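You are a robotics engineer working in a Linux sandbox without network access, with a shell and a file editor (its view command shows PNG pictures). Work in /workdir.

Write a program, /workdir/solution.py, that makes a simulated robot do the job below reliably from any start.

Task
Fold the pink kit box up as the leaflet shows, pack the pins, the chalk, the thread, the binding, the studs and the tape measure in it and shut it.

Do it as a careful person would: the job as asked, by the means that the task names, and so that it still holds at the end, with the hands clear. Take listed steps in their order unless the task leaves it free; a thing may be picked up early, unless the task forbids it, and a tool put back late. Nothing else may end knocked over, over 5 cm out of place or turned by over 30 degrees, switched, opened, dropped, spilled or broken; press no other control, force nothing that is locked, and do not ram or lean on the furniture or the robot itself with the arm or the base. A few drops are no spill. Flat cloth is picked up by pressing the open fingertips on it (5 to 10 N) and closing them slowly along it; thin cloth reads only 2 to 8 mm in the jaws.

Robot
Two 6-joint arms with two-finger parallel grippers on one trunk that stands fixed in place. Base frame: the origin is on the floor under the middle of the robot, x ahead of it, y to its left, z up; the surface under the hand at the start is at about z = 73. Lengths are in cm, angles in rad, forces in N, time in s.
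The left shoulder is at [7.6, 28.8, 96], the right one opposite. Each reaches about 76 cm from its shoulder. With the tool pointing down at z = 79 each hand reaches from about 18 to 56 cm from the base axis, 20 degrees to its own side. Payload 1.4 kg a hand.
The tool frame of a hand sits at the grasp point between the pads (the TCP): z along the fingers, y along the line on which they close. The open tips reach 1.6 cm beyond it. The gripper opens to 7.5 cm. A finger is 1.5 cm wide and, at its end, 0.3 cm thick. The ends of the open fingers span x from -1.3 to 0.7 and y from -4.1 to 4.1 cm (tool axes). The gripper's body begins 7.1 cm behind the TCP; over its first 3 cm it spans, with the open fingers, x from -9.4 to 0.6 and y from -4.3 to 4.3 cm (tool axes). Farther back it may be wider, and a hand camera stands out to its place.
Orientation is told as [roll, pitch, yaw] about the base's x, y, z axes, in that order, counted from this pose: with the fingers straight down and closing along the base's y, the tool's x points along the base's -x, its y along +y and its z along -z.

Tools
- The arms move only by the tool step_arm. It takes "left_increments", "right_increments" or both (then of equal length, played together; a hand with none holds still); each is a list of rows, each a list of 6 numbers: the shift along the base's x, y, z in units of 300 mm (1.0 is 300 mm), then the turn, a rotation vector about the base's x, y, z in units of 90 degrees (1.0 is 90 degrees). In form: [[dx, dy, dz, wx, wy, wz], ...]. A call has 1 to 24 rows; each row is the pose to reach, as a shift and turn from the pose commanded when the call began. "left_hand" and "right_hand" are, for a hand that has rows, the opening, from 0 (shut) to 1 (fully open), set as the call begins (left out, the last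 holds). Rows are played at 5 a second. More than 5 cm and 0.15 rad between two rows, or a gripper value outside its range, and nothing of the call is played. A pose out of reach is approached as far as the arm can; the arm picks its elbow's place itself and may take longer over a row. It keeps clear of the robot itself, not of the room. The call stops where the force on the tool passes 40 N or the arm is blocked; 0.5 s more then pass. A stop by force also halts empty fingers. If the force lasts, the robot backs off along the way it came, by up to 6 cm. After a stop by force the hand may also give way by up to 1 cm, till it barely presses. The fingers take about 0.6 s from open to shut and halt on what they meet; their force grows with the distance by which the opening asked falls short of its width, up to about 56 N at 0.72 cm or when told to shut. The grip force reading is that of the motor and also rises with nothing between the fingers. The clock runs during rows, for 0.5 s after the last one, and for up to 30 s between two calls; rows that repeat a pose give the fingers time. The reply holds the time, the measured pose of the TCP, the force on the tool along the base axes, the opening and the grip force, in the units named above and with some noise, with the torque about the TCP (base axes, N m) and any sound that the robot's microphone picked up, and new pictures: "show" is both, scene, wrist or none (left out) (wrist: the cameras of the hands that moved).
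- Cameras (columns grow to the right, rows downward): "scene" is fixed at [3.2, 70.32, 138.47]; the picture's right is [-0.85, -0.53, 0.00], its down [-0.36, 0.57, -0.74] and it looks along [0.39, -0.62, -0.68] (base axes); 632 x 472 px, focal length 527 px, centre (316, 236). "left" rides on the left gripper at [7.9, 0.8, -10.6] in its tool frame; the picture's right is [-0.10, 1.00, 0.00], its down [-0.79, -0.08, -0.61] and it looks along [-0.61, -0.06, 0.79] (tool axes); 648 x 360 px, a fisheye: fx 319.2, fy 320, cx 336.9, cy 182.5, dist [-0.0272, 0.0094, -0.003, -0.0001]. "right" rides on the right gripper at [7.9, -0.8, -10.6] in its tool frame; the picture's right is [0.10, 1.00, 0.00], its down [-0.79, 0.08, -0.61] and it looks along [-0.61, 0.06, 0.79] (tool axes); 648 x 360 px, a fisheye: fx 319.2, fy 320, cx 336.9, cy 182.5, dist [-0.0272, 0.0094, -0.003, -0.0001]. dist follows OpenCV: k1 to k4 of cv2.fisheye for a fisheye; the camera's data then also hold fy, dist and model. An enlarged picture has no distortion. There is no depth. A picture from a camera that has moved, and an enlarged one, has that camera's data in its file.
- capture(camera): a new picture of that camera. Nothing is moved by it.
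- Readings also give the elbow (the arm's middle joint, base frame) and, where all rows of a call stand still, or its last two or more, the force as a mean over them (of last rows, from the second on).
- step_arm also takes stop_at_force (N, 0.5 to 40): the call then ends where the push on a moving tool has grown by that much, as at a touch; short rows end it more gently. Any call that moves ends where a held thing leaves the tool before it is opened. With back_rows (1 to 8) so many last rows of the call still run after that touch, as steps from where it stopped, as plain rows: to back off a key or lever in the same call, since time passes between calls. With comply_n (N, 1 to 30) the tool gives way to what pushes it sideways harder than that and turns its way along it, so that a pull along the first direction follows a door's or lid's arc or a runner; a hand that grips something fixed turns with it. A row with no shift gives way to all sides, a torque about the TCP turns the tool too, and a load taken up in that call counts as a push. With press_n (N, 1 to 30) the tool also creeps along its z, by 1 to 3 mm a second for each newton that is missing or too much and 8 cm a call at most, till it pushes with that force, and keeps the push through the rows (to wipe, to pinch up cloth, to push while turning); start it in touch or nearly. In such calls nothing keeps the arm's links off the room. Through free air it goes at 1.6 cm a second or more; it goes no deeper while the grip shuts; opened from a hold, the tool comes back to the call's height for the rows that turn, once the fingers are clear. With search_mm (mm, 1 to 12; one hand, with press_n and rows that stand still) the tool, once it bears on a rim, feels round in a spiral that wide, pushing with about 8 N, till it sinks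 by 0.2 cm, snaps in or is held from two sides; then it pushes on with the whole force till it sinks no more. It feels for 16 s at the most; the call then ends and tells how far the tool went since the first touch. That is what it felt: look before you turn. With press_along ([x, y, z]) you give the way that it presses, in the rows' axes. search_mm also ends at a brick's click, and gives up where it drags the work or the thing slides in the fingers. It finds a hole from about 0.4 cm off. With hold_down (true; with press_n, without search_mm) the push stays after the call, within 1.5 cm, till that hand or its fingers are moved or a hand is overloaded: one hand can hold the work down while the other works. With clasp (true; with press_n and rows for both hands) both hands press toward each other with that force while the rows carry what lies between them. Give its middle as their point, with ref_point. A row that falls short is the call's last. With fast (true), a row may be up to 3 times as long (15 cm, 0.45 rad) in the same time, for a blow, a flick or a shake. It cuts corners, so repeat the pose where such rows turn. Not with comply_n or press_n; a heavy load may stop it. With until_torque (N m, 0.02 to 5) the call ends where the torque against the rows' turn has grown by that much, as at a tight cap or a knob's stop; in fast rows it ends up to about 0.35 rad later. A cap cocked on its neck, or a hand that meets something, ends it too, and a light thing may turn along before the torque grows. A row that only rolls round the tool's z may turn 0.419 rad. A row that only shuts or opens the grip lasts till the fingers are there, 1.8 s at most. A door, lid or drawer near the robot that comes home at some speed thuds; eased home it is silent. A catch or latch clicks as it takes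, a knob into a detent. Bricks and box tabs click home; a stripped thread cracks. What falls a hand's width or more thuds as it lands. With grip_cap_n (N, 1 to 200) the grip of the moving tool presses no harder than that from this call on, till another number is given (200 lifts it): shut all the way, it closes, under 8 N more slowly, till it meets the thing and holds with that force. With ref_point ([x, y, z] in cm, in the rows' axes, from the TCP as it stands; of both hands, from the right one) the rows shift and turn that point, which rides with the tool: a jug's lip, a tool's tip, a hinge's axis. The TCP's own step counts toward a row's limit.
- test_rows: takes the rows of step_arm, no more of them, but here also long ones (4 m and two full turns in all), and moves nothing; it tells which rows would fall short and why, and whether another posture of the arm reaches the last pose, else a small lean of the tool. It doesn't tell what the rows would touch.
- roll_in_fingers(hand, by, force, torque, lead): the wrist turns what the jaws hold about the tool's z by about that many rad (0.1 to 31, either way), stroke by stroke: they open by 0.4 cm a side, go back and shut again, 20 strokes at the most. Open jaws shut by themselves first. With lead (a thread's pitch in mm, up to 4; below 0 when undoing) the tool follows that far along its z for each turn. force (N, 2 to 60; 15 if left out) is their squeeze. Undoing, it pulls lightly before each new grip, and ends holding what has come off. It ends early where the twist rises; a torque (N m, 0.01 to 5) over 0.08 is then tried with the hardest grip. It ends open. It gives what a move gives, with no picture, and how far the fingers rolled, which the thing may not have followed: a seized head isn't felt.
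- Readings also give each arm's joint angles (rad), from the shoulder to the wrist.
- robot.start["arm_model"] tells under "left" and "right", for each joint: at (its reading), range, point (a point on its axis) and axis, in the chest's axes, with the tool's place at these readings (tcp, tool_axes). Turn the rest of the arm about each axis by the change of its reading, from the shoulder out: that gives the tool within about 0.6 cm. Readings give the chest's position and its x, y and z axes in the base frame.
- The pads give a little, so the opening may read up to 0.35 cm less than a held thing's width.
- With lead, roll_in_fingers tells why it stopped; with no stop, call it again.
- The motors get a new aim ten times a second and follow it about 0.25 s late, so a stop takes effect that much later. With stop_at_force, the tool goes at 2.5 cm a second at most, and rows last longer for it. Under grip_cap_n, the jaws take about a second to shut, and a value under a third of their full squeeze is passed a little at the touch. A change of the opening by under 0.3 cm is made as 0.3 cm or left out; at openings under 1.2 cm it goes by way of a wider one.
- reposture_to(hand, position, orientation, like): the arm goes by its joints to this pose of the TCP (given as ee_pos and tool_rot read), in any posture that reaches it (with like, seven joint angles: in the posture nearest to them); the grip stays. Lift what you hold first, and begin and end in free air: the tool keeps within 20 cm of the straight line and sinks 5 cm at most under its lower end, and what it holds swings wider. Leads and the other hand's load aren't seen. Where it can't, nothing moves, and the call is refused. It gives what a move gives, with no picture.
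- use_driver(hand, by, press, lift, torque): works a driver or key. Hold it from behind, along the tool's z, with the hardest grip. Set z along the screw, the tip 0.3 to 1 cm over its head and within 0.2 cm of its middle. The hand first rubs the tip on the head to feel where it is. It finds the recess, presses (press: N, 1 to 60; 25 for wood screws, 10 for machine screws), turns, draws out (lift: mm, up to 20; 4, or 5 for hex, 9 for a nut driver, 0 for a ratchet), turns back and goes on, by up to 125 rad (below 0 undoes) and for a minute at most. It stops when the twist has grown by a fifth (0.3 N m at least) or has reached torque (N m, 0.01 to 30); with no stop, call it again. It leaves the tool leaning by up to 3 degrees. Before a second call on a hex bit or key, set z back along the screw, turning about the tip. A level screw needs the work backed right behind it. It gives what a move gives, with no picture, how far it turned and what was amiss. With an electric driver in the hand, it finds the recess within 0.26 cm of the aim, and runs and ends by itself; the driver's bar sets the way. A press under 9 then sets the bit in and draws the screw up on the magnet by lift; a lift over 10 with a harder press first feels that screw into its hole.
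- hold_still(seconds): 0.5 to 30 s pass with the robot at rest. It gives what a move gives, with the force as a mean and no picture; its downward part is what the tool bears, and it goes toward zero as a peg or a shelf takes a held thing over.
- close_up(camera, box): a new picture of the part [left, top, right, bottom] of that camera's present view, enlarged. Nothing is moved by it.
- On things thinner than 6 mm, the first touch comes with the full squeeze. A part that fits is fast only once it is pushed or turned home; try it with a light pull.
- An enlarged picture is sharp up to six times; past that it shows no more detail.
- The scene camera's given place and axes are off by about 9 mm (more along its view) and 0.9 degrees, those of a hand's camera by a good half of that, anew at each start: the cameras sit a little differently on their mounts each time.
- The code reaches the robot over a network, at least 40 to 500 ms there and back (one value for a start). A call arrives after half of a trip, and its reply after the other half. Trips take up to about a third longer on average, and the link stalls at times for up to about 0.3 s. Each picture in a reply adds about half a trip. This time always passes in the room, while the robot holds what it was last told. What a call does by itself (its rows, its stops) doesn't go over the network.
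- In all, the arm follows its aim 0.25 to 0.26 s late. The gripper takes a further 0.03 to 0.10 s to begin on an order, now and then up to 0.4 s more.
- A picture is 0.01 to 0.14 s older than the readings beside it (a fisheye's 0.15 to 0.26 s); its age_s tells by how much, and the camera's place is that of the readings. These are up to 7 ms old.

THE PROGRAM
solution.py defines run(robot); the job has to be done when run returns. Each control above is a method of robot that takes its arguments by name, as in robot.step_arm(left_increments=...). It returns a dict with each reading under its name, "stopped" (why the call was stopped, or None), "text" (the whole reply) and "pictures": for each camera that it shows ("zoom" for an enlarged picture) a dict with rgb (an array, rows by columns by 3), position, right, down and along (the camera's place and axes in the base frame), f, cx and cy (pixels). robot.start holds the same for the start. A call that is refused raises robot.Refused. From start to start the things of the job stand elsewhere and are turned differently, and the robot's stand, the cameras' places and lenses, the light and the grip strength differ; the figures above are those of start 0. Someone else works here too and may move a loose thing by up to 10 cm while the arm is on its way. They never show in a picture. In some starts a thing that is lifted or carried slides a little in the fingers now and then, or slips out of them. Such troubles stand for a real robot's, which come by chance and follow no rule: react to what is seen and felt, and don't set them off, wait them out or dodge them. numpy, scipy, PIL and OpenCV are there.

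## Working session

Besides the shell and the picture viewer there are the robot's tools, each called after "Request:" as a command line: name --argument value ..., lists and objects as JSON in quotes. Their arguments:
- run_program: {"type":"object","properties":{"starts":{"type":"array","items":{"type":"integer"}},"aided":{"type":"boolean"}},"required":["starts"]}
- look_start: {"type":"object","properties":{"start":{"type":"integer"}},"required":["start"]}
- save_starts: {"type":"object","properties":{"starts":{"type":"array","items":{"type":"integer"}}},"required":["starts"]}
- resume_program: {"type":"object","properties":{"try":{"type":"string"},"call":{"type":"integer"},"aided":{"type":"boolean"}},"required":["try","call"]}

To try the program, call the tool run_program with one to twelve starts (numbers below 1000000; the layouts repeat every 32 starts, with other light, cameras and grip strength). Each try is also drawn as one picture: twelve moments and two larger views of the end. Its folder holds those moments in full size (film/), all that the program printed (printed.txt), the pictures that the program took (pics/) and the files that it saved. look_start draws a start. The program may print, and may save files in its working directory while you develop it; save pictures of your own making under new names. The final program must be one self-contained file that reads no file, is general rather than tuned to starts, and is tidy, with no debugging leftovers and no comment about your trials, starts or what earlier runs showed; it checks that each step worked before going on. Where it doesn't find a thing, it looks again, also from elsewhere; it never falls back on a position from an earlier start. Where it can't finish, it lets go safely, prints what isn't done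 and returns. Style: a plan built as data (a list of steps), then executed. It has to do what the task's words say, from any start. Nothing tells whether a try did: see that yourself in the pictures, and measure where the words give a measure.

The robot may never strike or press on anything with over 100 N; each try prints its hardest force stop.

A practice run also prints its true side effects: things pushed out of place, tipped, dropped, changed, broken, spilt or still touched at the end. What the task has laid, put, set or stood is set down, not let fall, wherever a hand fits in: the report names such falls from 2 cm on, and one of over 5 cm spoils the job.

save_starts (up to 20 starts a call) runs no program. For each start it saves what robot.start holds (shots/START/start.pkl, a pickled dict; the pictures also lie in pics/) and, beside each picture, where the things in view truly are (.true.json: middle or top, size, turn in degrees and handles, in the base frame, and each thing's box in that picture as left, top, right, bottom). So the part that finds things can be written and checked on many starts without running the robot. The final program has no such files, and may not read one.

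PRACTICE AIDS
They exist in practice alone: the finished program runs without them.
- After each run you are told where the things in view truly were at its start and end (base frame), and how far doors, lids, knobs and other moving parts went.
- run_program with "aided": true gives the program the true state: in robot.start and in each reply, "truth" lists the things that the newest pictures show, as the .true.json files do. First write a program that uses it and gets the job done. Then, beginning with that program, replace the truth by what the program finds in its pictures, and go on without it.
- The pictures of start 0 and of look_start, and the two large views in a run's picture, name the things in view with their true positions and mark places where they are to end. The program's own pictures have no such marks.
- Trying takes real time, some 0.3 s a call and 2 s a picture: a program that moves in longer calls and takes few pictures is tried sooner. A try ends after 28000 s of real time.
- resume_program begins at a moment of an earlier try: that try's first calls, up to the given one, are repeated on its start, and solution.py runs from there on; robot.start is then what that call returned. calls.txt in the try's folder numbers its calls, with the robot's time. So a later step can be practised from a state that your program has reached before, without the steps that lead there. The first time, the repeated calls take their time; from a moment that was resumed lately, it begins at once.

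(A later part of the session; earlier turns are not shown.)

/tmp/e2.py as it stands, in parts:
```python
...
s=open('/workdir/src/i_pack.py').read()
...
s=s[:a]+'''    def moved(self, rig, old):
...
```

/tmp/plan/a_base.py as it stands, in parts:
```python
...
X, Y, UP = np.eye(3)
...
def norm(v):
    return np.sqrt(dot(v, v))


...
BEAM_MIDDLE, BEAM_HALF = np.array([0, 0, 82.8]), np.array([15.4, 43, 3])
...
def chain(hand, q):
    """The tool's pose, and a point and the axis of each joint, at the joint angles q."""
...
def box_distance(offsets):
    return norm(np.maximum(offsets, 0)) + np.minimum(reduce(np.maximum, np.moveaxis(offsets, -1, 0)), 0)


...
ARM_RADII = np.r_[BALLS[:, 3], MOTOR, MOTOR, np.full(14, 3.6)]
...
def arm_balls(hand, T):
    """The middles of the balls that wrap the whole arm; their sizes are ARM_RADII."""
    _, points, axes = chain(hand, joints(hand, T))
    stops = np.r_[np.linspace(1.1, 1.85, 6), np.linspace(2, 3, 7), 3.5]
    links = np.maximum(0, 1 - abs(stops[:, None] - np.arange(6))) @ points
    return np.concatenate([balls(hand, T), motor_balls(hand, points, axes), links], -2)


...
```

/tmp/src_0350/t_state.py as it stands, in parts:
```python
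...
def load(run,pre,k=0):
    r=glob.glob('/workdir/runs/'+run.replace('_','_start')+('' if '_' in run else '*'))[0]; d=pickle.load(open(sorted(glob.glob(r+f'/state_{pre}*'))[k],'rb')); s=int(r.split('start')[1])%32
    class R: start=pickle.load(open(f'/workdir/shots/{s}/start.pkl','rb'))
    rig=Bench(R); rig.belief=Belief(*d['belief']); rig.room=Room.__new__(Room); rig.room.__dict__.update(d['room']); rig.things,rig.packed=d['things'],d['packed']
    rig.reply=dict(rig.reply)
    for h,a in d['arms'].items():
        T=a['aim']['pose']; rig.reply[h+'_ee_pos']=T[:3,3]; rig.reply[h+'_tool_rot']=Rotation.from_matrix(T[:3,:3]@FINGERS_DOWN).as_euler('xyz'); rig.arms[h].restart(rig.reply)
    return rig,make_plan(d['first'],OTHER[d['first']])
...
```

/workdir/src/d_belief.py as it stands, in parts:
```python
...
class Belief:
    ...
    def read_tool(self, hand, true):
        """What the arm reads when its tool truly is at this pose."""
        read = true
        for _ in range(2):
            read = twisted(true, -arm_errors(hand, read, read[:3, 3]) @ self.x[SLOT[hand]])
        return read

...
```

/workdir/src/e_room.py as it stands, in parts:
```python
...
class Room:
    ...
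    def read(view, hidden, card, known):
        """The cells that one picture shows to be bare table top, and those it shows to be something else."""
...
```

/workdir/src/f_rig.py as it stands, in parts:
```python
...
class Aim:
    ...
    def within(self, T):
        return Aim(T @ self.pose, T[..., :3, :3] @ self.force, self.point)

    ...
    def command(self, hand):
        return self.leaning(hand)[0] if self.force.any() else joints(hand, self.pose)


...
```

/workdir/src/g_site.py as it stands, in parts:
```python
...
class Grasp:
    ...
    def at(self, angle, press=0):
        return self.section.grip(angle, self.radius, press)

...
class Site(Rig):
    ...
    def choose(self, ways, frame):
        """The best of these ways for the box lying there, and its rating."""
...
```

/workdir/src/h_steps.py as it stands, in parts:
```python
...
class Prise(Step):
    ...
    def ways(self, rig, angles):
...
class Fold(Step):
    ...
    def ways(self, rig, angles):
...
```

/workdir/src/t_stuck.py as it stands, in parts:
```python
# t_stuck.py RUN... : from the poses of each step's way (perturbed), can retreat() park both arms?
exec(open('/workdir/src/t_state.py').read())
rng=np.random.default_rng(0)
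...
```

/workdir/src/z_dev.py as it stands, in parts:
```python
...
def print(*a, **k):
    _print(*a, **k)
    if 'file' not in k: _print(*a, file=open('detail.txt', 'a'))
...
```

```bash
cd /workdir; cat pt; ./pc 121_163 1370 1462 2>/dev/null | head -40; sed -n 1,75p src/e_room.py; sed -n '/^def find_thing/,/^class Room/p' src/e_room.py | head -60
```

```text
#!/usr/bin/env python3
# pt RUN t... : tile the captures nearest these robot times (whole runs only)
import sys,glob,subprocess,os
d=glob.glob('/workdir/runs/'+sys.argv[1].replace('_','_start'))[0]
T=[float(l.split()[1]) for l in open(d+'/calls.txt') if 'capture' in l or 'close_up' in l]; F=[f for f in sorted(glob.glob(d+'/pics/*.png'),key=lambda f:int(f.split('/')[-1].split('_')[0])) if '/000_' not in f]
T=T[-len(F):]; c=[F[min(range(len(T)),key=lambda k:abs(T[k]-float(a)))] for a in sys.argv[2:]]; print(len(T),len(F),[f.split('/')[-1] for f in c]); subprocess.run(['/workdir/pz',*c])


# ---------------------------------------------------------------- the table and what is on it

@dataclass(frozen=True)
class Thing:
    """Something to pack: its size, its colour as log_colour gives it, and its place in the box."""
    size: tuple
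    round: bool
    colour: tuple
    slot: tuple

    def gap(self, spot, points):
        """How far points lie beside the thing when it is at this spot."""
        half = np.array(self.size[:2]) / 2
        rounding = half[0] * self.round
        return box_distance(abs(carried(np.linalg.inv(lying(spot)), points)[:, :2]) - half + rounding) - rounding


THINGS = {
    'pins': Thing((5.4, 3.6, 1.8), False, (-0.35, 0.53), (-6.1, -3.2)),
    'chalk': Thing((5.0, 4.0, 1.7), False, (0.28, -1.25), (5.85, 3.7)),
    'thread': Thing((5.6, 3.8, 1.9), False, (-0.5, -0.53), (5.95, -3.2)),
    'binding': Thing((5.4, 3.4, 1.8), False, (0.48, 0.55), (-6.2, 3.7)),
    'studs': Thing((4.5, 4.5, 1.8), True, (-0.65, -0.02), (-0.1, -3.2)),
    'tape measure': Thing((4.8, 4.8, 1.8), True, (1.15, -0.12), (-0.3, 3.7))}
GREY = np.array([0.08, -0.06])
BOARD = 0.9
# Nearer to the robot than this the table may end, and a wooden floor is hard to tell from it.
FRONT = 28

CELL, CORNER = 0.5, np.array([-10.0, -70.0])
PLANE = np.stack(np.meshgrid(CORNER[0] + CELL * np.arange(220), CORNER[1] + CELL * np.arange(320), TABLE, indexing='ij'), -1)[:, :, 0]


def painted(polygons):
    """A map of the table's cells that lie in any of these convex polygons."""
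    mask = np.zeros(PLANE.shape[:2], np.uint8)
    for polygon in polygons:
        cells = ((np.asarray(polygon)[:, :2] - CORNER) / CELL)[:, ::-1]
        cv2.fillConvexPoly(mask, cv2.convexHull(np.round(16 * cells).astype(np.int32)), 1, shift=4)
    return mask > 0


def signed_distance(mask):
    return CELL * (ndimage.distance_transform_edt(~mask) - ndimage.distance_transform_edt(mask))


def grown(mask, by):
    """The mask widened by so many cm, or narrowed if that is negative."""
    return signed_distance(mask) <= by if mask.any() else mask


def solid(mask, radius):
    """The mask without its specks and streaks, but with its corners."""
    return mask & grown(grown(mask, -radius), 1.6 * radius)


def lookup(chart, points):
    cells = np.moveaxis((points[..., :2] - CORNER) / CELL, -1, 0)
    return ndimage.map_coordinates(chart, cells, order=1, mode='nearest')


def outlines(frames):
    return [carried(T, [(*corner, 0) for corner in BLANK[name].outline]) for T, name in zip(frames, PANELS)]


def likely_spots(view, image, angles, near, count=4):
    """The spots at which the box, folded like this, best matches the pink in a picture."""
    evidence = np.nan_to_num(sample(image, view.project(PLANE)) - 0.5).astype(np.float32)
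    middle = np.array(PLANE.shape[:2]) // 2
    matches = []
    for yaw in range(-180, 180, 4):
        shapes = [view.origin + (p - view.origin) * (view.origin[2] - TABLE) / (view.origin[2] - p[:, 2:])
                  for p in outlines(lying((*near, yaw)) @ fold(angles))]
        shadow = painted([p[:, :2] - near + PLANE[tuple(middle)][:2] for p in shapes]).astype(np.uint8)
def find_thing(view, thing, foot_at):
    """Fit a thing to patches of its colour till one fits well; a list of (miss in cm, spot, height of its foot)."""
    ways, grid, fits = polar(np.arange(0, 360, 10)), PLANE[::2, ::2].reshape(-1, 3) + 2 * UP, []
    grid_pixels = view.project(grid)
    for pixels in patches_of(view.rgb, thing):
        if len(pixels) < 25 or not view.shows(pixels).all():
            continue
        extents = (pixels @ ways.T).max(0) + 0.5
        place = grid[norm(grid_pixels - (pixels.min(0) + pixels.max(0)) / 2).argmin()]
        if norm(place[:2]) > 80 or unit(view.origin - place)[2] < 0.35:
            continue
        foot, scale = foot_at(place), norm(place - view.origin) / view.focal[0]

        def misses(spot):
            """The patch should reach as far as the whole thing, but its sides may be too dark to show their colour."""
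            reach = view.project(thing_corners(thing, spot, foot)) @ ways.T - extents
            top, whole = reach[1::2].max(0), reach.max(0)
            return scale * (0.85 * (np.maximum(top, 0) + np.minimum(whole, 0)) + 0.15 * whole)

        fit = min((least_squares(misses, (*place[:2], yaw), loss='cauchy', f_scale=0.12, x_scale=(1, 1, 20), max_nfev=20)
                   for yaw in ((0,) if thing.round else (0, 45, 90, 135))), key=lambda fit: fit.cost)
        if norm(fit.x[:2] - place[:2]) < 4:
            fits.append((abs(fit.fun).mean(), fit.x, foot))
            if fits[-1][0] < 0.1:
                break
    return sorted(fits, key=lambda fit: fit[0])


class Room:
```

```bash
cd /workdir; N=2 S=648 ./pt 121_163 1375 1452 1457 1460; awk '$2>1444 && $2<1461' runs/121_start163/calls.txt | tr '\n' ';'; grep "^l 14[45]" runs/121_start163/free.txt
```

```text
201 201 ['609_left.png', '635_left.png', '639_left.png', '642_left.png']
584 1449.5 s step_arm;585 1451.6 s step_arm;586 1451.7 s capture;587 1453.3 s step_arm;588 1455.3 s step_arm;589 1456.6 s step_arm;590 1456.7 s capture;591 1458.7 s step_arm;592 1459.9 s step_arm;593 1460.0 s capture;l 1452 0.4 0.15 -0.42 0.05 -1.15 0.96 -0.79 -0.08 0.14 0.88 1.26 0.44 1.38 1.54 -1.95
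l 1453 0.89 -0.62 1.39 0.22 -0.3 0.56 0.07 -0.02 0.34 0.87 1.18 0.76 1.15 1.53 -1.97
```

View /tmp/a.png

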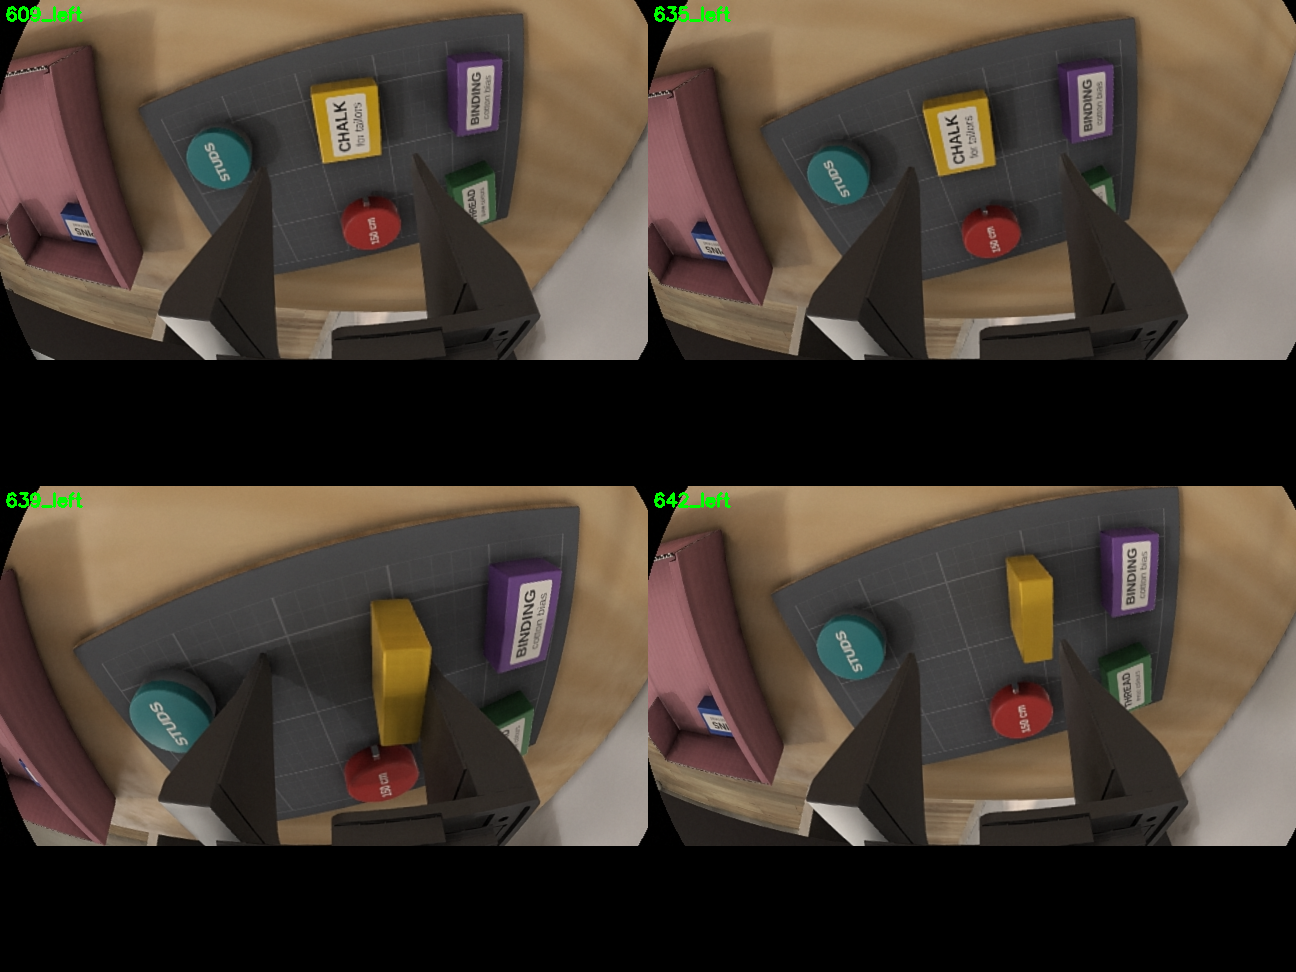

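```bash
cd /workdir; cat > /tmp/s3.py <<'E'
import glob,numpy as np
R=[]
for f in glob.glob('runs/12[01]_start*/free.txt')+glob.glob('runs/117_start*/free.txt'):
    L=[l.split() for l in open(f)]
    for l in L: R.append((f.split('/')[1],l[0],float(l[1]),np.array(l[2:],float)))
A=np.array([r[3] for r in R]); m=np.linalg.norm(A[:,:3],axis=1); lat=np.linalg.norm(A[:,:2],axis=1)
print(len(A),np.percentile(m,[50,75,90,95,98,99,99.8]).round(2),np.percentile(lat,[50,75,90,95,98,99,99.8]).round(2))
q3=A[:,11]
for a,b in ((0,.45),(.45,.55),(.55,.7),(.7,1),(1,1.5),(1.5,4)):
    k=(q3>=a)&(q3<b); print(a,b,k.sum(),np.percentile(m[k],[50,90,99]).round(2), np.abs(A[k,3:9]).mean(0).round(2))
for k in np.argsort(-m)[:25]: print(R[k][:3],A[k])
E
python3 /tmp/s3.py; sed -n '/^LIMITS/,$p' src/a_base.py
```

```text
5656 [0.16 0.23 0.31 0.38 0.52 0.66 1.48] [0.11 0.17 0.24 0.3  0.38 0.46 0.92]
0 0.45 35 [0.38 1.67 2.01] [0.07 0.68 0.88 0.71 0.13 0.23]
0.45 0.55 51 [0.24 0.47 1.25] [0.08 0.44 0.65 0.45 0.11 0.15]
0.55 0.7 188 [0.24 0.63 1.54] [0.08 0.36 0.59 0.41 0.12 0.14]
0.7 1 492 [0.18 0.36 0.85] [0.08 0.24 0.44 0.3  0.12 0.13]
1 1.5 988 [0.16 0.3  0.6 ] [0.08 0.18 0.3  0.23 0.12 0.14]
1.5 4 3902 [0.15 0.29 0.51] [0.1  0.16 0.24 0.19 0.11 0.15]
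('120_start153', 'r', 2300.0) [ 0.79 -3.57  1.72  0.59  0.85  0.62 -0.5  -0.92  1.01  0.49  0.62  1.36
  1.02  1.33  0.21]
('117_start141', 'r', 1703.0) [-1.05 -0.24 -1.75 -0.04 -0.61 -1.13  0.56 -0.09 -0.67  0.19  1.37  0.24
  1.34  1.52 -0.92]
('121_start163', 'l', 1967.0) [-1.32  0.21 -1.38 -0.03  0.21 -1.22  1.1  -0.08  0.09  0.11  1.39  0.24
  1.53  1.54  0.68]
('121_start163', 'l', 1846.0) [-0.51  0.78 -1.68 -0.22 -0.04 -0.32  0.31 -0.39  0.06  0.83  1.25  0.67
  0.76  1.35 -0.42]
('121_start163', 'l', 1950.0) [-1.04  0.27 -1.58 -0.11  0.5  -0.63  0.55 -0.1  -0.01  0.13  1.39  0.24
  1.53  1.53  0.63]
('121_start163', 'l', 1580.0) [ 0.65 -0.74  1.61  0.02 -0.21  0.77  0.26 -0.19  0.25  0.95  1.29  0.59
  1.1   1.68 -1.95]
('121_start163', 'l', 2131.0) [-1.21  0.3  -1.4  -0.05 -0.32 -0.5   0.66 -0.17 -0.02  0.27  1.39  0.24
  1.58  1.59 -1.06]
('121_start163', 'l', 1453.0) [ 0.89 -0.62  1.39  0.22 -0.3   0.56  0.07 -0.02  0.34  0.87  1.18  0.76
  1.15  1.53 -1.97]
('121_start170', 'r', 790.0) [-0.54 -0.77 -1.46  0.14  0.81 -1.37  1.14  0.31 -0.23  1.09  1.4   0.51
  0.8   1.55  1.51]
('117_start141', 'r', 1593.0) [-0.24 -0.12 -1.6  -0.04 -0.42 -0.52  0.56 -0.15 -0.27  0.34  0.85  1.25
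  0.82  2.16 -1.52]
('121_start163', 'l', 1974.0) [-0.62 -0.14 -1.41 -0.27 -0.08 -1.72  0.69 -0.36 -0.03  0.   -0.16  1.72
  0.9   1.6  -0.03]
('117_start141', 'r', 1823.0) [ 0.39 -0.16  1.43 -0.04  0.51 -0.41  0.83 -0.18 -0.7   0.35  1.17  0.63
  1.11  2.16 -1.51]
('120_start153', 'r', 2154.0) [ 0.47 -1.12  0.8   0.24  0.38  0.08 -0.41 -0.47  0.29  0.56  0.64  1.33
  1.01  1.34  0.28]
('117_start141', 'r', 1621.0) [ 0.88  0.09  1.04 -0.18 -0.14 -0.5   0.74 -0.14 -0.59  0.19  1.37  0.24
  1.34  1.51 -0.94]
('120_start153', 'r', 2321.0) [ 0.2   0.85 -1.01  0.59  0.85  0.62 -0.5  -0.92  1.01  0.02 -0.21  1.74
  0.8   1.59 -0.08]
('120_start157', 'r', 1328.0) [-0.68 -0.72 -0.87 -0.13 -0.18  0.21 -0.18 -0.06 -0.12  0.84  1.22  0.72
  1.12  1.47 -0.76]
('120_start157', 'r', 634.0) [-0.22 -0.72 -1.03  0.01  0.19 -0.89  0.3   0.12 -0.05  0.96  1.13  0.84
  0.78  1.39  1.66]
('117_start141', 'r', 1641.0) [-0.69  0.04 -0.99 -0.19 -0.5  -0.53  0.13 -0.22 -0.58 -0.02 -0.16  1.72
  0.91  1.59  0.03]
('117_start141', 'r', 1706.0) [ 0.69  0.29  0.91 -0.04 -0.24 -0.92  1.26  0.   -0.64  0.34  0.86  1.23
  0.82  2.16 -1.52]
('121_start163', 'l', 1954.0) [-0.26  0.03 -1.11 -0.06 -0.36 -0.36  0.24 -0.02  0.08 -0.06  1.08  0.82
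  1.35  0.96  1.47]
('117_start141', 'r', 1606.0) [ 0.52  0.25  0.88 -0.12 -0.81  0.03  0.01 -0.01 -0.28 -0.07  0.91  1.14
  1.21  0.96  1.53]
('120_start154', 'l', 1347.0) [ 0.33 -0.41  0.88 -0.07 -0.05  0.5   0.1  -0.07  0.15  1.03  1.29  0.38
  1.32  1.71  0.56]
('121_start163', 'l', 1587.0) [-0.06  0.38 -0.95  0.06  0.48 -0.09  1.12 -0.37  0.33  0.95  1.29  0.44
  1.25  1.68 -1.95]
('120_start145', 'l', 1087.0) [-0.82 -0.45 -0.33 -0.11  1.02 -1.11  1.05 -0.02 -0.06 -0.57  1.38  0.24
  1.27  1.62 -0.12]
('120_start154', 'l', 1459.0) [-0.42  0.52 -0.72 -0.14 -0.39 -0.32 -0.22 -0.19  0.14  0.78  1.24  0.63
  1.05  1.62  0.61]
LIMITS = np.array([[-2.58, 3.02], [-1.536, 2.059], [0.36, 3.054], [-1.536, 1.536], [0.035, 3.107], [-2.059, 2.059]]).T
STIFFNESS = np.array([8000, 8000, 8000, 1000, 1000, 1000.0])
FRICTION = np.radians([0.13, 0.33, 0.3, 0.25, 0.2, 0.28])
LINK_MASS = np.array([1.47, 0.98, 0.47, 0.4, 0.75])
MAX_LEAN = 8.7
FINGERS_DOWN = np.diag([-1.0, 1.0, -1.0])

# Balls (x, y, z, radius) in the tool frame that wrap the open gripper, its wrist and its camera.
BALLS = np.array([(x, s * y, z, r) for s in (1, -1) for x, y, z, r in (
    (0, 4, 0.4, 1.6), (-1, 4, -3, 2.5), (-0.8, 4.7, -5.9, 2.8), (-4.6, 4.4, -4.8, 2.7), (-7.9, 4.95, -6.65, 2.5))]
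    + [(-CRANK, 0, -9, 4.5), (-CRANK, 0, -13, 3.3), (-CRANK, 0, -HAND, 3.4),
       (8.6, 0.8, -12.4, 2.2), (4.8, 0, -12.4, 1.7), (1, 0, -13, 1.8)])
BEAM_MIDDLE, BEAM_HALF = np.array([0, 0, 82.8]), np.array([15.4, 43, 3])


def joints(hand, T):
    """The joint angles that put the tool at T; out of reach, the elbow's lies beyond its limit."""
    x, z = T[..., :3, 0], T[..., :3, 2]
    wrist = T[..., :3, 3] - HAND * z - CRANK * x - SHOULDER[hand]
    ahead = unit(wrist * (1, 1, 0))
    across = np.cross(UP, ahead)
    sideways = dot(z, across)
    link = unit(z - across * sideways[..., None])
    end = wrist - WRIST * link
    out, up = dot(end, ahead) - NECK, end[..., 2]
    span = np.hypot(out, up) + 1e-9
    upper = np.arctan2(up, out) + np.arccos(np.clip((UPPER ** 2 + span ** 2 - FORE ** 2) / (2 * UPPER * span), -1, 1))
    fore = np.arctan2(up - UPPER * np.sin(upper), out - UPPER * np.cos(upper))
    pitch = np.arctan2(link[..., 2], dot(link, ahead))
    pitch = np.where(pitch > 1.6, pitch - 2 * np.pi, pitch)
    x0 = np.cross(across, link)
    return np.stack([-SIGN[hand] * np.arctan2(ahead[..., 1], ahead[..., 0]), np.pi / 2 - upper,
                     ELBOW_BEND + upper - fore, fore - pitch - ELBOW_BEND,
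                     np.pi / 2 + SIGN[hand] * np.arcsin(np.clip(sideways, -1, 1)),
                     -SIGN[hand] * np.arctan2(dot(x, np.cross(z, x0)), dot(x, x0))], -1)


def chain(hand, q):
    """The tool's pose, and a point and the axis of each joint, at the joint angles q."""
    s, q = SIGN[hand], np.moveaxis(q, -1, 0)[..., None]
    ahead = X * np.cos(q[0]) - s * Y * np.sin(q[0])
    across = np.cross(UP, ahead)
    pitches = np.pi / 2 - np.cumsum([q[1], q[2] - ELBOW_BEND, q[3] + ELBOW_BEND], 0)
    upper, fore, link = ahead * np.cos(pitches) + UP * np.sin(pitches)
    points = SHOULDER[hand] + np.cumsum([0 * ahead, NECK * ahead, UPPER * upper, FORE * fore, WRIST * link, 0 * ahead], 0)
    z = link * np.sin(q[4]) - s * across * np.cos(q[4])
    x0 = np.cross(across, link)
    x = x0 * np.cos(q[5]) - s * np.cross(z, x0) * np.sin(q[5])
    axes = [0 * ahead - s * UP, across, across, across, -s * x0, -s * z]
    return pose(points[5] + HAND * z + CRANK * x, axes_of(z, x)), np.stack(list(points), -2), np.stack(axes, -2)


PARKED = {hand: chain(hand, np.array([0.0, -0.2, 1.75, 0.85, np.pi / 2, 0]))[0] for hand in HANDS}


def leaned(hand, q, point, force):
    """The joint angles to command so that the soft arm, held at q, presses with this force at this point.

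    Also how far beyond the tool the whole force takes the command; no more than MAX_LEAN of that is given.
    """
    T, points, axes = chain(hand, q)
    give = dot(np.cross(axes, point[..., None, :] - points), force[..., None, :]) / STIFFNESS
    shift = norm(chain(hand, q + give)[0][..., :3, 3] - T[..., :3, 3])
    return q + give * np.minimum(1, MAX_LEAN / (shift + 1e-9))[..., None], shift


def balls(hand, T):
    return carried(T, BALLS[:, :3] * (1, SIGN[hand], 1))


def box_distance(offsets):
    return norm(np.maximum(offsets, 0)) + np.minimum(reduce(np.maximum, np.moveaxis(offsets, -1, 0)), 0)


def trunk_gap(hand, T):
    """The gap between the gripper and the robot's beam and shoulders."""
    at = balls(hand, T)
    beam = box_distance(abs(at - BEAM_MIDDLE) - BEAM_HALF)
    shoulder = box_distance(np.stack([np.hypot(at[..., 0] - 7, abs(at[..., 1]) - 30) - 5.8, abs(at[..., 2] - 96) - 10], -1))
    return (np.minimum(beam, shoulder) - BALLS[:, 3]).min(-1)


def off_the_trunk(hand, T):
    """The pose T, shifted away from the trunk if the robot would refuse it as too near."""
    for _ in range(3):
        gap, *beside = trunk_gap(hand, twisted(T, 0.1 * np.eye(4, 6, -1)))
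        T = twisted(T, np.r_[unit(np.array(beside) - gap) * max(0, 0.6 - gap), 0, 0, 0])
    return T


def joint_room(q):
    return np.minimum(q - LIMITS[0], LIMITS[1] - q).min(-1)


def within_limits(q):
    """Joint angles that the arm can take; an elbow that is too straight bends without tilting the hand."""
    q = q + max(0, LIMITS[0, 2] + 0.005 - q[2]) * np.array([0, -0.5, 1, -0.5, 0, 0])
    return np.clip(q, LIMITS[0] + 0.005, LIMITS[1] - 0.005)


MOTOR = 3.3
ARM_RADII = np.r_[BALLS[:, 3], MOTOR, MOTOR, np.full(14, 3.6)]


def motor_balls(hand, points, axes):
    """The middles of the balls that wrap the motor standing out from the wrist, given the arm's joints."""
    return points[..., 4:5, :] + SIGN[hand] * axes[..., 4:5, :] * np.array([[4.5], [7]])


def arm_balls(hand, T):
    """The middles of the balls that wrap the whole arm; their sizes are ARM_RADII."""
    _, points, axes = chain(hand, joints(hand, T))
    stops = np.r_[np.linspace(1.1, 1.85, 6), np.linspace(2, 3, 7), 3.5]
    links = np.maximum(0, 1 - abs(stops[:, None] - np.arange(6))) @ points
    return np.concatenate([balls(hand, T), motor_balls(hand, points, axes), links], -2)


def arms_gap(hand, T, other_T):
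    """The gap between one arm with its tool at T and the other with its tool at other_T."""
    own, other = arm_balls(hand, T), arm_balls(OTHER[hand], other_T)
    return (norm(own[..., None, :] - other[..., None, :, :]) - ARM_RADII[:, None] - ARM_RADII).min((-1, -2))


def finger_slice(height, width, count=2):
    """Points on the inner and outer faces of both fingers, so far above their tips."""
    back = np.interp(height, (0, 1.05, 3.25, 5.2, 6.2, 6.65), (-0.65, -1.35, -3.35, -5.35, -7.35, -9.4))
    return np.array([[(x, s * (width / 2 + y), TIP - height) for x in np.linspace(back, 0.6, count)
                      for y in (0, 0.25 + 0.344 * min(height, 6.7))] for s in (1, -1)])


@lru_cache
def gripper_skin(width):
    """Points (x, y, z, radius) on the gripper, opened this wide, from 2.5 cm above its tips on."""
    skin = [(*point, 0) for height, count in ((3, 4), (4, 4), (5, 5), (5.8, 6), (6.65, 8), (7.8, 8))
            for point in finger_slice(height, width, count).reshape(-1, 3)]
    skin += [(x, y, TIP - h, 0) for x in np.linspace(-9.4, 0.6, 7) for y in np.linspace(-4.4, 4.4, 5) for h in (8.4, 10.3)]
    skin += [(-CRANK, 0, TIP - h, 3) for h in (13, 16, 19, 22)] + [(x, 0, -12.2, 1) for x in (0, 1.5, 3, 4.5, 6)]
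    return np.array(skin + [(8.3, 0, -12, 2.6)])
```

```bash
cd /workdir; grep -h "robot's body" runs/1[012]*/detail.txt runs/09*/detail.txt | cut -c1-30,60-170 | wc -l; grep "robot's body" runs/1[012]*/detail.txt runs/09[89]*/detail.txt | cut -c6-200 | sed 's/STOP None//; s/out of reach, approached as far as the arm can//'; cat > /tmp/c5.py <<'E'
exec(open('/workdir/src/t_state.py').read())
def gaps(at,radii):
    beam = box_distance(abs(at - BEAM_MIDDLE) - BEAM_HALF)
    shoulder = box_distance(np.stack([np.hypot(at[..., 0] - 7, abs(at[..., 1]) - 30) - 5.8, abs(at[..., 2] - 96) - 10], -1))
    return beam-radii, shoulder-radii
for pre,k,force in (('08',1,18),('07',4,18),('07',1,18)):
    rig,plan=load('121_164',pre,k); r,way=rig.choose(plan[int(pre)].ways(rig,rig.belief.angles),rig.frame)
    print(rig.belief.spot,r)
    a=replace(way.stance,force=-force*UP).within(rig.frame); a=replace(a,pose=rig.belief.read_tool('right',a.pose))
    q=a.command('right'); T=chain('right',q)[0]; at=arm_balls('right',T); b,s=gaps(at,ARM_RADII)
    print('q',q,'tip',T[:3,3],'z',T[:3,2]); print(b.round(1)); print(s.round(1)); print(at[np.minimum(b,s).argmin()])
E
python3 /tmp/c5.py; ls runs/121_start164/state_0[78]*
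```

```text
10
117_start141/detail.txt:274  ["left hand : row 18 (row 18: the arm would meet the robot's body; short by 0.3 cm and 0.052 rad)"]
121_start164/detail.txt:1200  ["right hand : row 10 (row 10: the arm would meet the robot's body; short by 0.4 cm and 0.017 rad)"]
121_start164/detail.txt:1492  ["right hand : row 12 (row 12: the arm would meet the robot's body; short by 0.8 cm and 0.017 rad)"]
121_start164/detail.txt:1566  ["right hand : row 12 (row 12: the arm would meet the robot's body; short by 0.4 cm and 0.017 rad)"]
121_start164/detail.txt:1641  ["right hand : row 12 (row 12: the arm would meet the robot's body; short by 0.7 cm and 0.017 rad)"]
121_start164/detail.txt:1715  ["right hand : row 12 (row 12: the arm would meet the robot's body; short by 0.8 cm and 0.017 rad)"]
121_start164/detail.txt:1789  ["right hand : row 12 (row 12: the arm would meet the robot's body; short by 1.0 cm and 0.035 rad)"]
121_start164/detail.txt:1863  ["right hand : row 12 (row 12: the arm would meet the robot's body; short by 0.8 cm and 0.017 rad)"]
098_start61/detail.txt:1240  ["right hand : row 4 (row 4: the arm would meet the robot's body; short by 0.5 cm and 0.0 rad)"]
099_start77/detail.txt:243  ["left hand : row 16 (row 16: the arm would meet the robot's body; short by 0.3 cm and 0.105 rad)"]
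[  32.92   31.05 -277.46] 0.46165840433527716
q [ 1.17  1.35  0.83  0.88  1.25 -1.67] tip [26.07 19.86 68.4 ] z [-0.26  0.19 -0.95]
[14.8 11.6 11.   7.6  4.5 13.8 10.2  8.9  6.   2.4  4.6  6.7  7.6 19.9 16.6 13.1  9.4 10.4  7.2  8.1  8.9  9.8 10.7 11.6 12.5 11.2 10.2  9.5  9.   8.9  9.2  7.7]
[21.7 18.3 17.2 14.1 10.5 23.3 20.  19.2 16.3 13.3 12.1 13.1 13.7 26.7 23.6 19.8 13.5 13.7 -5.1 -1.3  2.5  6.4 10.3 14.1 18.  21.9 20.8 18.3 16.3 14.6 13.6 13.5]
[  7.79 -25.79  96.58]
[  35.42   28.74 -308.72] 0.04290536356794794
q [1.33 1.49 0.62 0.71 2.04 0.19] tip [25.95 22.14 67.7 ] z [ 0.5   0.16 -0.85]
[16.1 12.2  9.8 11.4 11.7 14.2  9.8  6.7  7.5  5.7  3.7  2.4  0.5  2.7  2.5  2.1  1.6  2.2  6.8  7.1  7.4  7.7  8.   8.3  8.6  7.4  6.1  4.9  3.8  2.8  2.2  0.2]
[23.7 19.7 17.4 17.5 16.4 21.4 17.  13.9 14.1 12.   9.9  7.8  5.2 15.8 13.6 11.1  4.6  4.8 -4.9 -1.   2.9  6.9 10.8 14.8 18.7 20.  16.5 13.2 10.2  7.5  5.5  5. ]
[  7.12 -25.51  96.2 ]
[  29.71   35.52 -128.92] 0.6417341637255749
q [1.16 1.45 0.65 0.69 1.55 0.03] tip [28.17 22.15 68.11] z [ 0.12  0.32 -0.94]
[18.9 16.1 14.9 16.2 17.3 13.5 10.   7.1  8.7  8.4  9.   9.6  9.1  6.9  7.8  9.  10.9 11.9  6.9  7.4  7.9  8.4  8.9  9.4 10.   9.1  8.6  8.3  8.4  8.8  9.5  8.7]
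[26.1 23.1 22.  22.  21.9 20.6 17.  14.3 14.8 13.4 14.4 14.3 13.8 19.9 18.  16.5 14.1 14.6 -5.1 -1.2  2.7  6.6 10.6 14.5 18.4 22.5 20.5 18.1 16.1 14.6 13.7 13.6]
[  7.84 -25.76  96.32]
runs/121_start164/state_07_0890.5.pkl
runs/121_start164/state_07_0944.7.pkl
runs/121_start164/state_07_1028.7.pkl
runs/121_start164/state_07_1081.5.pkl
runs/121_start164/state_07_1180.0.pkl
runs/121_start164/state_07_1264.2.pkl
runs/121_start164/state_07_1351.7.pkl
runs/121_start164/state_08_1407.2.pkl
runs/121_start164/state_08_1476.9.pkl
runs/121_start164/state_08_1549.1.pkl
runs/121_start164/state_08_1623.6.pkl
runs/121_start164/state_08_1698.0.pkl
runs/121_start164/state_08_1772.3.pkl
runs/121_start164/state_08_1845.9.pkl
```

```bash
cd /workdir; cat >> /tmp/c5.py <<'E'
print('-----')
for pre,k,force in (('08',1,18),('08',2,18),('07',4,18)):
    rig,plan=load('121_164',pre,k); r,way=rig.choose(plan[int(pre)].ways(rig,rig.belief.angles),rig.frame)
    for f in (0,4,7,10,14,18):
        a=replace(way.stance,force=-f*UP).within(rig.frame); a=replace(a,pose=rig.belief.read_tool('right',a.pose))
        q=a.command('right'); T=chain('right',q)[0]; at=arm_balls('right',T); b,s=gaps(at,ARM_RADII); j=b.argmin()
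        print(f,q,T[:3,3].round(1),j,b[j].round(1),at[j].round(1),'grip',b[:16].min().round(1),'link',b[16:].min().round(1),s[:18].min().round(1), 'pillar',(norm(at[:,:2])-ARM_RADII).min().round(1))
    print(T[:3,:3])
E
python3 /tmp/c5.py | sed -n '/-----/,$p'; N=2 S=632 ./pt 121_164 1486 1544
```

```text
-----
0 [ 1.17  1.26  0.78  0.79  1.23 -1.68] [28.  25.5 74.9] 9 2.6 [20.5 19.8 81.5] grip 2.6 link 7.4 8.0 pillar 13.8
4 [ 1.17  1.29  0.8   0.82  1.24 -1.68] [27.4 23.6 72.5] 9 2.1 [20.  18.5 79.6] grip 2.1 link 7.3 8.4 pillar 13.8
7 [ 1.17  1.31  0.81  0.85  1.24 -1.67] [26.9 22.2 70.8] 9 2.0 [19.6 17.5 78.4] grip 2.0 link 7.3 9.1 pillar 13.7
10 [ 1.17  1.34  0.82  0.87  1.25 -1.67] [26.3 20.7 69.2] 9 2.2 [19.2 16.5 77.1] grip 2.2 link 7.2 10.0 pillar 13.7
14 [ 1.17  1.35  0.83  0.88  1.25 -1.67] [26.1 19.9 68.5] 9 2.4 [19.  16.  76.6] grip 2.4 link 7.2 10.5 pillar 13.7
18 [ 1.17  1.35  0.83  0.88  1.25 -1.67] [26.1 19.9 68.4] 9 2.4 [19.  15.9 76.5] grip 2.4 link 7.2 10.5 pillar 13.7
[[ 0.92 -0.31 -0.26]
 [-0.26 -0.95  0.19]
 [-0.3  -0.11 -0.95]]
0 [ 1.17  1.26  0.78  0.79  1.23 -1.68] [28.1 25.4 74.9] 9 2.7 [20.6 19.8 81.4] grip 2.7 link 7.4 8.1 pillar 13.8
4 [ 1.17  1.29  0.8   0.82  1.24 -1.68] [27.5 23.6 72.5] 9 2.2 [20.1 18.5 79.6] grip 2.2 link 7.3 8.5 pillar 13.8
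7 [ 1.17  1.31  0.81  0.85  1.25 -1.67] [26.9 22.1 70.8] 9 2.0 [19.7 17.5 78.4] grip 2.0 link 7.3 9.1 pillar 13.8
10 [ 1.17  1.34  0.82  0.87  1.25 -1.67] [26.4 20.6 69.2] 9 2.2 [19.3 16.5 77.1] grip 2.2 link 7.2 10.0 pillar 13.8
14 [ 1.17  1.35  0.83  0.88  1.25 -1.66] [26.1 19.9 68.4] 9 2.4 [19.1 16.  76.6] grip 2.4 link 7.2 10.5 pillar 13.7
18 [ 1.17  1.35  0.83  0.89  1.26 -1.66] [26.1 19.8 68.4] 9 2.4 [19.1 15.9 76.5] grip 2.4 link 7.2 10.6 pillar 13.7
[[ 0.92 -0.31 -0.26]
 [-0.26 -0.95  0.19]
 [-0.3  -0.11 -0.95]]
0 [1.33 1.41 0.57 0.62 2.12 0.18] [28.5 26.7 74.8] 13 1.0 [18.5 16.2 79.1] grip 1.0 link 4.3 4.5 pillar 9.5
4 [1.33 1.44 0.59 0.65 2.09 0.18] [27.6 25.2 72.1] 12 1.1 [19.6 24.4 87.3] grip 1.1 link 2.5 4.6 pillar 9.5
7 [1.33 1.46 0.6  0.68 2.07 0.19] [26.9 24.  70.2] 12 0.7 [19.5 23.9 85.7] grip 0.7 link 1.4 4.5 pillar 9.5
10 [1.33 1.49 0.61 0.7  2.04 0.19] [26.2 22.6 68.4] 31 0.4 [19.  22.1 87.6] grip 0.5 link 0.4 4.5 pillar 9.5
14 [1.33 1.49 0.62 0.71 2.04 0.19] [26.  22.2 67.7] 31 0.2 [19.  22.  87.1] grip 0.5 link 0.2 4.6 pillar 9.5
18 [1.33 1.49 0.62 0.71 2.04 0.19] [26.  22.1 67.7] 31 0.2 [19. 22. 87.] grip 0.5 link 0.2 4.6 pillar 9.5
[[-0.39 -0.77  0.5 ]
 [-0.84  0.52  0.16]
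 [-0.39 -0.36 -0.85]]
170 170 ['662_right.png', '683_scene.png']
```

```bash
cd /workdir; sed -n 1,40p src/a_base.py; cat src/t_plan.py; grep -n "would meet\|fell short\|no free way" src/[a-k]_*.py
```

```text
"""Fold the pink kit box, pack the six things into it and shut it.

Lengths are in cm, forces in N, and angles in degrees except for the arms' joints.
A pose is a 4 x 4 matrix; most functions also take stacks of them.
"""
import re
from collections import Counter
from contextlib import suppress
from copy import copy
from dataclasses import dataclass, field, replace
from functools import cached_property, lru_cache, reduce
from itertools import groupby, product

import cv2
import numpy as np
from scipy import ndimage, sparse
from scipy.optimize import least_squares
from scipy.sparse.csgraph import dijkstra
from scipy.spatial.transform import Rotation

TABLE = 73.0
HANDS = ('left', 'right')
SIGN = {'left': 1, 'right': -1}
OTHER = {'left': 'right', 'right': 'left'}
X, Y, UP = np.eye(3)


class Trouble(Exception):
    """A step went wrong and has to be looked at again."""


class Halted(Trouble):
    """An arm met too much resistance."""


# ---------------------------------------------------------------- geometry

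def dot(a, b):
    return np.einsum('...i,...i->...', a, b)

import pickle,time,sys,glob
exec(''.join(open(f).read() for f in sorted(glob.glob('/workdir/src/[a-k]_*.py'))))
np.set_printoptions(precision=1,suppress=True,linewidth=200)
ROOMS=pickle.load(open('/tmp/rooms.pkl','rb'))
def make(s):
    if '_' in s:
        G={'__name__':'x'}; exec(open('/workdir/src/t_room.py').read(),G); r,_=G['fresh'](s); rig=Bench(r.robot); rig.room=Room.__new__(Room); rig.room.__dict__.update(r.room.__dict__); rig.belief=Belief(r.belief.x,r.belief.P); rig.things=r.things; return rig
    s=int(s)
    class R: start=pickle.load(open(f'/workdir/shots/{s}/start.pkl','rb'))
    spot,room,places,tr=ROOMS[s]; rig=Bench(R); rig.room=Room.__new__(Room); rig.room.__dict__.update(room); rig.belief.expect_spot(spot)
    for n,p in zip(THINGS,places): rig.things[n]=np.array([*p,tr.get(n,tr['binding'])['yaw']]),.9
    return rig
if __name__=='__main__':
  for s in sys.argv[1:]:
    rig=make(s); plan=best_plan(rig); out=f'{s} {rig.belief.spot}:'; t0=time.time(); legs=[]
    def slide(h,path):
        global out
        rig.belief.expect_spot(path[-1]); out+=f" >{'drag' if not h.choice else ''}({path[-1][0]:.0f},{path[-1][1]:.0f},{wrap(path[-1][2]):.0f})"; legs.append(1)
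        if h.choice: rig.belief.expect({h.choice[0]:max(50,rig.belief.angles[h.choice[0]])})
    rig.slide=slide
    for k,st in enumerate(plan):
        if st.done(rig): continue
        try: rig.prepare(plan[k:]); r=rig.choose(st.ways(rig,rig.belief.angles),rig.frame)[0]; out+=f' {type(st).__name__[:2]}'+(f'{r:.1f}' if r<1 else '')
        except Trouble as e: out+=f' !!{type(st).__name__}'
        if st.outcome: rig.belief.expect(st.outcome)
        if isinstance(st,Pack): rig.packed[st.name]=0
        if isinstance(st,Fetch):
            w=rig.choose(st.ways(rig,rig.belief.angles),rig.frame)[1]
            if w and w.choice: rig.things[st.name]=w.choice[1],0; out+=f'{w.choice[1]}'
    print(out,len(legs),'legs',round(time.time()-t0),'s',flush=True)
src/f_rig.py:169:                raise Trouble('the arm fell short')
src/f_rig.py:242:            raise Trouble(f'no free way for the {hand} arm')
src/g_site.py:262:            raise Trouble('the arms would meet')
```

```bash
cd /workdir; sed -n '1,/^class Shot/p' src/d_belief.py
```

```text
# ---------------------------------------------------------------- the estimate

def finger_outline():
    """Points, directions and outward sides along the open fingers' edges, as the hand's camera sees them."""
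    outer = np.array([(0.6, 0.27, 1.6), (0.6, 0.5, 0.6), (0.6, 0.6, -0.7), (0.6, 1.28, -2.4), (0.6, 2.17, -4.4)])
    inner = np.array([(-0.64, 0.07, 1.6), (-1.34, 0.02, 0.55), (-2.3, 0.06, -0.5), (-3.35, 0.15, -1.65), (-4.6, 0.25, -2.9)])
    rows = [np.array([a + (b - a) * t + Y * JAWS / 2, unit(b - a), Y * side]) * (1, s, 1)
            for s in (1, -1) for line, side in ((outer, 1), (inner, -1))
            for a, b in zip(line, line[1:]) for t in (0.2, 0.5, 0.8)]
    return np.moveaxis(rows, 1, 0)


def state_layout():
    """Where each unknown lies in the state, and how uncertain it is at first."""
    spreads = {'scene': [0.8] * 3 + [0.015] * 3, 'box': [0.0] * (3 + len(CREASES))}
    for hand in HANDS:
        offsets, sags, base = [0.035] * 6, [0.001, 0.002, 0.005, 0.005], [0.4] * 3 + [0.012] * 2
        spreads[hand] = offsets + sags + base + [0.006] * 3 + [0.003] * 6
        spreads[hand, 'mount'] = [0.5] * 3 + [0.008] * 3
    ends = np.cumsum([len(s) for s in spreads.values()])
    return {key: np.arange(end - len(s), end) for (key, s), end in zip(spreads.items(), ends)}, np.concatenate(list(spreads.values()))


SLOT, FIRST_SPREAD = state_layout()
FIRST_GUESS = np.zeros(len(FIRST_SPREAD))
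FIRST_GUESS[[SLOT[hand][6:10] for hand in HANDS]] = 0.001, 0.001, 0.011, 0.011
FINGER_OUTLINE = finger_outline()


def arm_errors(hand, T, about):
    """The twist (rows) about a point that each unknown of an arm (columns) gives to its tool.

    The unknowns: joint offsets, sag under the arm's weight, the base's shift and tilt, link lengths, joint play.
    """
    tool, points, axes = chain(hand, joints(hand, T))
    turns = np.concatenate([np.cross(axes, about - points), axes], -1)
    links = np.diff(points[1:5], axis=0)
    masses = np.r_[points[1:4] + links / 2, points[4] + np.outer((2, 8), tool[:3, 2])]
    loads = np.triu(dot(axes[1:5, None], np.cross(masses - points[1:5, None], -UP))) @ LINK_MASS * 0.0981
    tilts = np.c_[np.cross([X, Y], about - points[0]), [X, Y]]
    return np.r_[turns, turns[1:5] * loads[:, None], np.eye(3, 6), tilts, links @ np.eye(3, 6), turns].T


@dataclass
class Belief:
    """A Kalman filter over the errors of both arms and all cameras, the box's place and its creases' angles."""
    x: np.ndarray = field(default_factory=FIRST_GUESS.copy)
    P: np.ndarray = field(default_factory=lambda: np.diag(FIRST_SPREAD ** 2))

    def copy(self):
        return Belief(self.x.copy(), self.P.copy())

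    @property
    def spot(self):
        return self.x[SLOT['box'][:3]]

    @property
    def angles(self):
        return dict(zip(CREASES, self.x[SLOT['box'][3:]]))

    def frames(self):
        return lying(self.spot) @ fold(self.angles)

    def reset(self, slots, values, spreads):
        self.x[slots] = values
        self.P[slots], self.P[:, slots] = 0, 0
        self.P[slots, slots] = np.square(spreads)

    def expect(self, angles, spread=6):
        self.reset(SLOT['box'][[3 + CREASES.index(crease) for crease in angles]], list(angles.values()), spread)

    def supposing(self, angles):
        guess = self.copy()
        guess.expect(angles, 8)
        return guess

    def expect_spot(self, spot, shift=1.0, turn=3.0):
        self.reset(SLOT['box'][:3], spot, (shift, shift, turn))

    def loosen(self, shift, turn, bend):
        """The box may have moved, and the creases that have been worked may have given."""
        gives = [0.2 if abs(angle) <= 4 else 2 if 'back ear' in crease else 1 for crease, angle in self.angles.items()]
        self.P[SLOT['box'], SLOT['box']] += np.square([shift, shift, turn, *bend * np.array(gives)])

    def arm_moved(self, hand, travel):
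        """The play in the joints changes as they travel."""
        slots, kept = SLOT[hand][-6:], np.exp(-travel / 0.6)
        self.x[slots] *= kept
        self.P[slots] *= kept
        self.P[:, slots] *= kept
        self.P[slots, slots] += (1 - kept ** 2) * FIRST_SPREAD[slots] ** 2

    def true_tool(self, hand, read):
        return twisted(read, arm_errors(hand, read, read[:3, 3]) @ self.x[SLOT[hand]])

    def read_tool(self, hand, true):
        """What the arm reads when its tool truly is at this pose."""
        read = true
        for _ in range(2):
            read = twisted(true, -arm_errors(hand, read, read[:3, 3]) @ self.x[SLOT[hand]])
        return read

    def camera_errors(self, view, tool):
        """The twist of a camera about its own place, as a linear map of the state."""
        errors = np.zeros((6, len(self.x)))
        if view.camera == 'scene':
            errors[:, SLOT['scene']] = np.eye(6)
        else:
            errors[:, SLOT[view.camera]] = arm_errors(view.camera, tool, view.origin)
            errors[:, SLOT[view.camera, 'mount']] = np.kron(np.eye(2), tool[:3, :3])
        return errors

    def true_view(self, view, tool):
        return replace(view, at=twisted(view.at, self.camera_errors(view, tool) @ self.x))

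    def absorb(self, image, predict, mapping, noise, widest=40):
        """Fit the state to edges in an image, from coarse to fine; return which of them agree, and which are in view.

        predict() gives the edges' pixels, normals and slopes by the quantities that mapping draws from the state.
        """
        start, gain = self.x.copy(), self.P @ mapping.T
        prior = mapping @ gain
        for shrink in (1, 0.6, 0.35, 0.2, 0.1, 0, 0):
            pixels, normals, slopes, blur = predict()
            reach = np.maximum(3, shrink * np.minimum(3.5 * np.sqrt(dot(slopes @ prior, slopes)), widest))
            offsets, found, in_view = find_falls(image, pixels, normals, reach)
            wanted, misses, scale = offsets + slopes @ (mapping @ (self.x - start)), offsets, np.hypot(blur, reach / 3)
            for _ in range(4):
                weights = found / (1 + (misses / scale) ** 2) / (noise * scale) ** 2
                information = slopes.T * weights @ slopes
                blend = np.linalg.inv(np.eye(len(prior)) + information @ prior)
                pull = blend @ (slopes.T * weights @ wanted)
                misses = wanted - slopes @ (prior @ pull)
            self.x = start + gain @ pull
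        self.P = self.P - gain @ blend @ information @ gain.T
        self.P = (self.P + self.P.T) / 2
        return found & in_view & (abs(misses) < 1.5 * scale), in_view

    def see_fingers(self, view, tool):
        """Learn from the open fingers how a hand's camera sits on its mount; return the share of their edges that agrees."""
        slots, seat = SLOT[view.camera, 'mount'], np.linalg.inv(tool) @ view.at
        points = FINGER_OUTLINE[0]

        def predict():
            mounted = replace(view, at=twisted(seat, self.x[slots]))
            pixels, normals = mounted.normals(*FINGER_OUTLINE)
            slopes = mounted.slopes(points, normals)
            return pixels, normals, -np.c_[slopes, np.cross(points - mounted.origin, slopes)], 0

        darkness = np.clip((135 - cv2.GaussianBlur(view.rgb.max(-1).astype(np.float32), (0, 0), 0.7)) / 65, 0, 1)
        return self.absorb(darkness, predict, np.eye(len(self.x))[slots], 0.6)[0].mean()

    def see_box(self, view, tool, image):
        """Learn from the card's edges where the box is, how it is folded, and where the camera truly is.

        Return for each panel how many points of its edges agree with the picture, and how many are in view.
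        """
        errors, panels = self.camera_errors(view, tool), []
        hinges = np.array([(*BLANK[name].hinge, 0) for name in CREASES])
        axes = np.cross([(*BLANK[name].outward, 0) for name in CREASES], UP)

        def predict():
            true, frames = replace(view, at=twisted(view.at, errors @ self.x)), self.frames()
            chosen, points, pixels, normals = card_edges(true, frames)
            panels[:], slopes = RIM_PANEL[chosen], true.slopes(points, normals)
            pivots = dot(frames[:, :3, :3], np.r_[[0 * UP], hinges][:, None]) + frames[:, :3, 3]
            turns = dot(frames[:, :3, :3], np.r_[[UP], axes][:, None])
            swings = np.radians(dot(np.cross(turns, points[:, None] - pivots), slopes[:, None]))
            swings[:, 1:] *= RIDES[RIM_PANEL[chosen]]
            by_camera = -np.c_[slopes, np.cross(points - true.origin, slopes)]
            return pixels, normals, np.c_[by_camera, slopes[:, :2], swings], 0.04 * norm(slopes)

        verdicts = self.absorb(image, predict, np.r_[errors, np.eye(len(self.x))[SLOT['box']]], 2.0)
        return np.array([np.bincount(np.array(panels, int), verdict, len(PANELS)) for verdict in verdicts])


@dataclass(frozen=True)
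class Shot:
```

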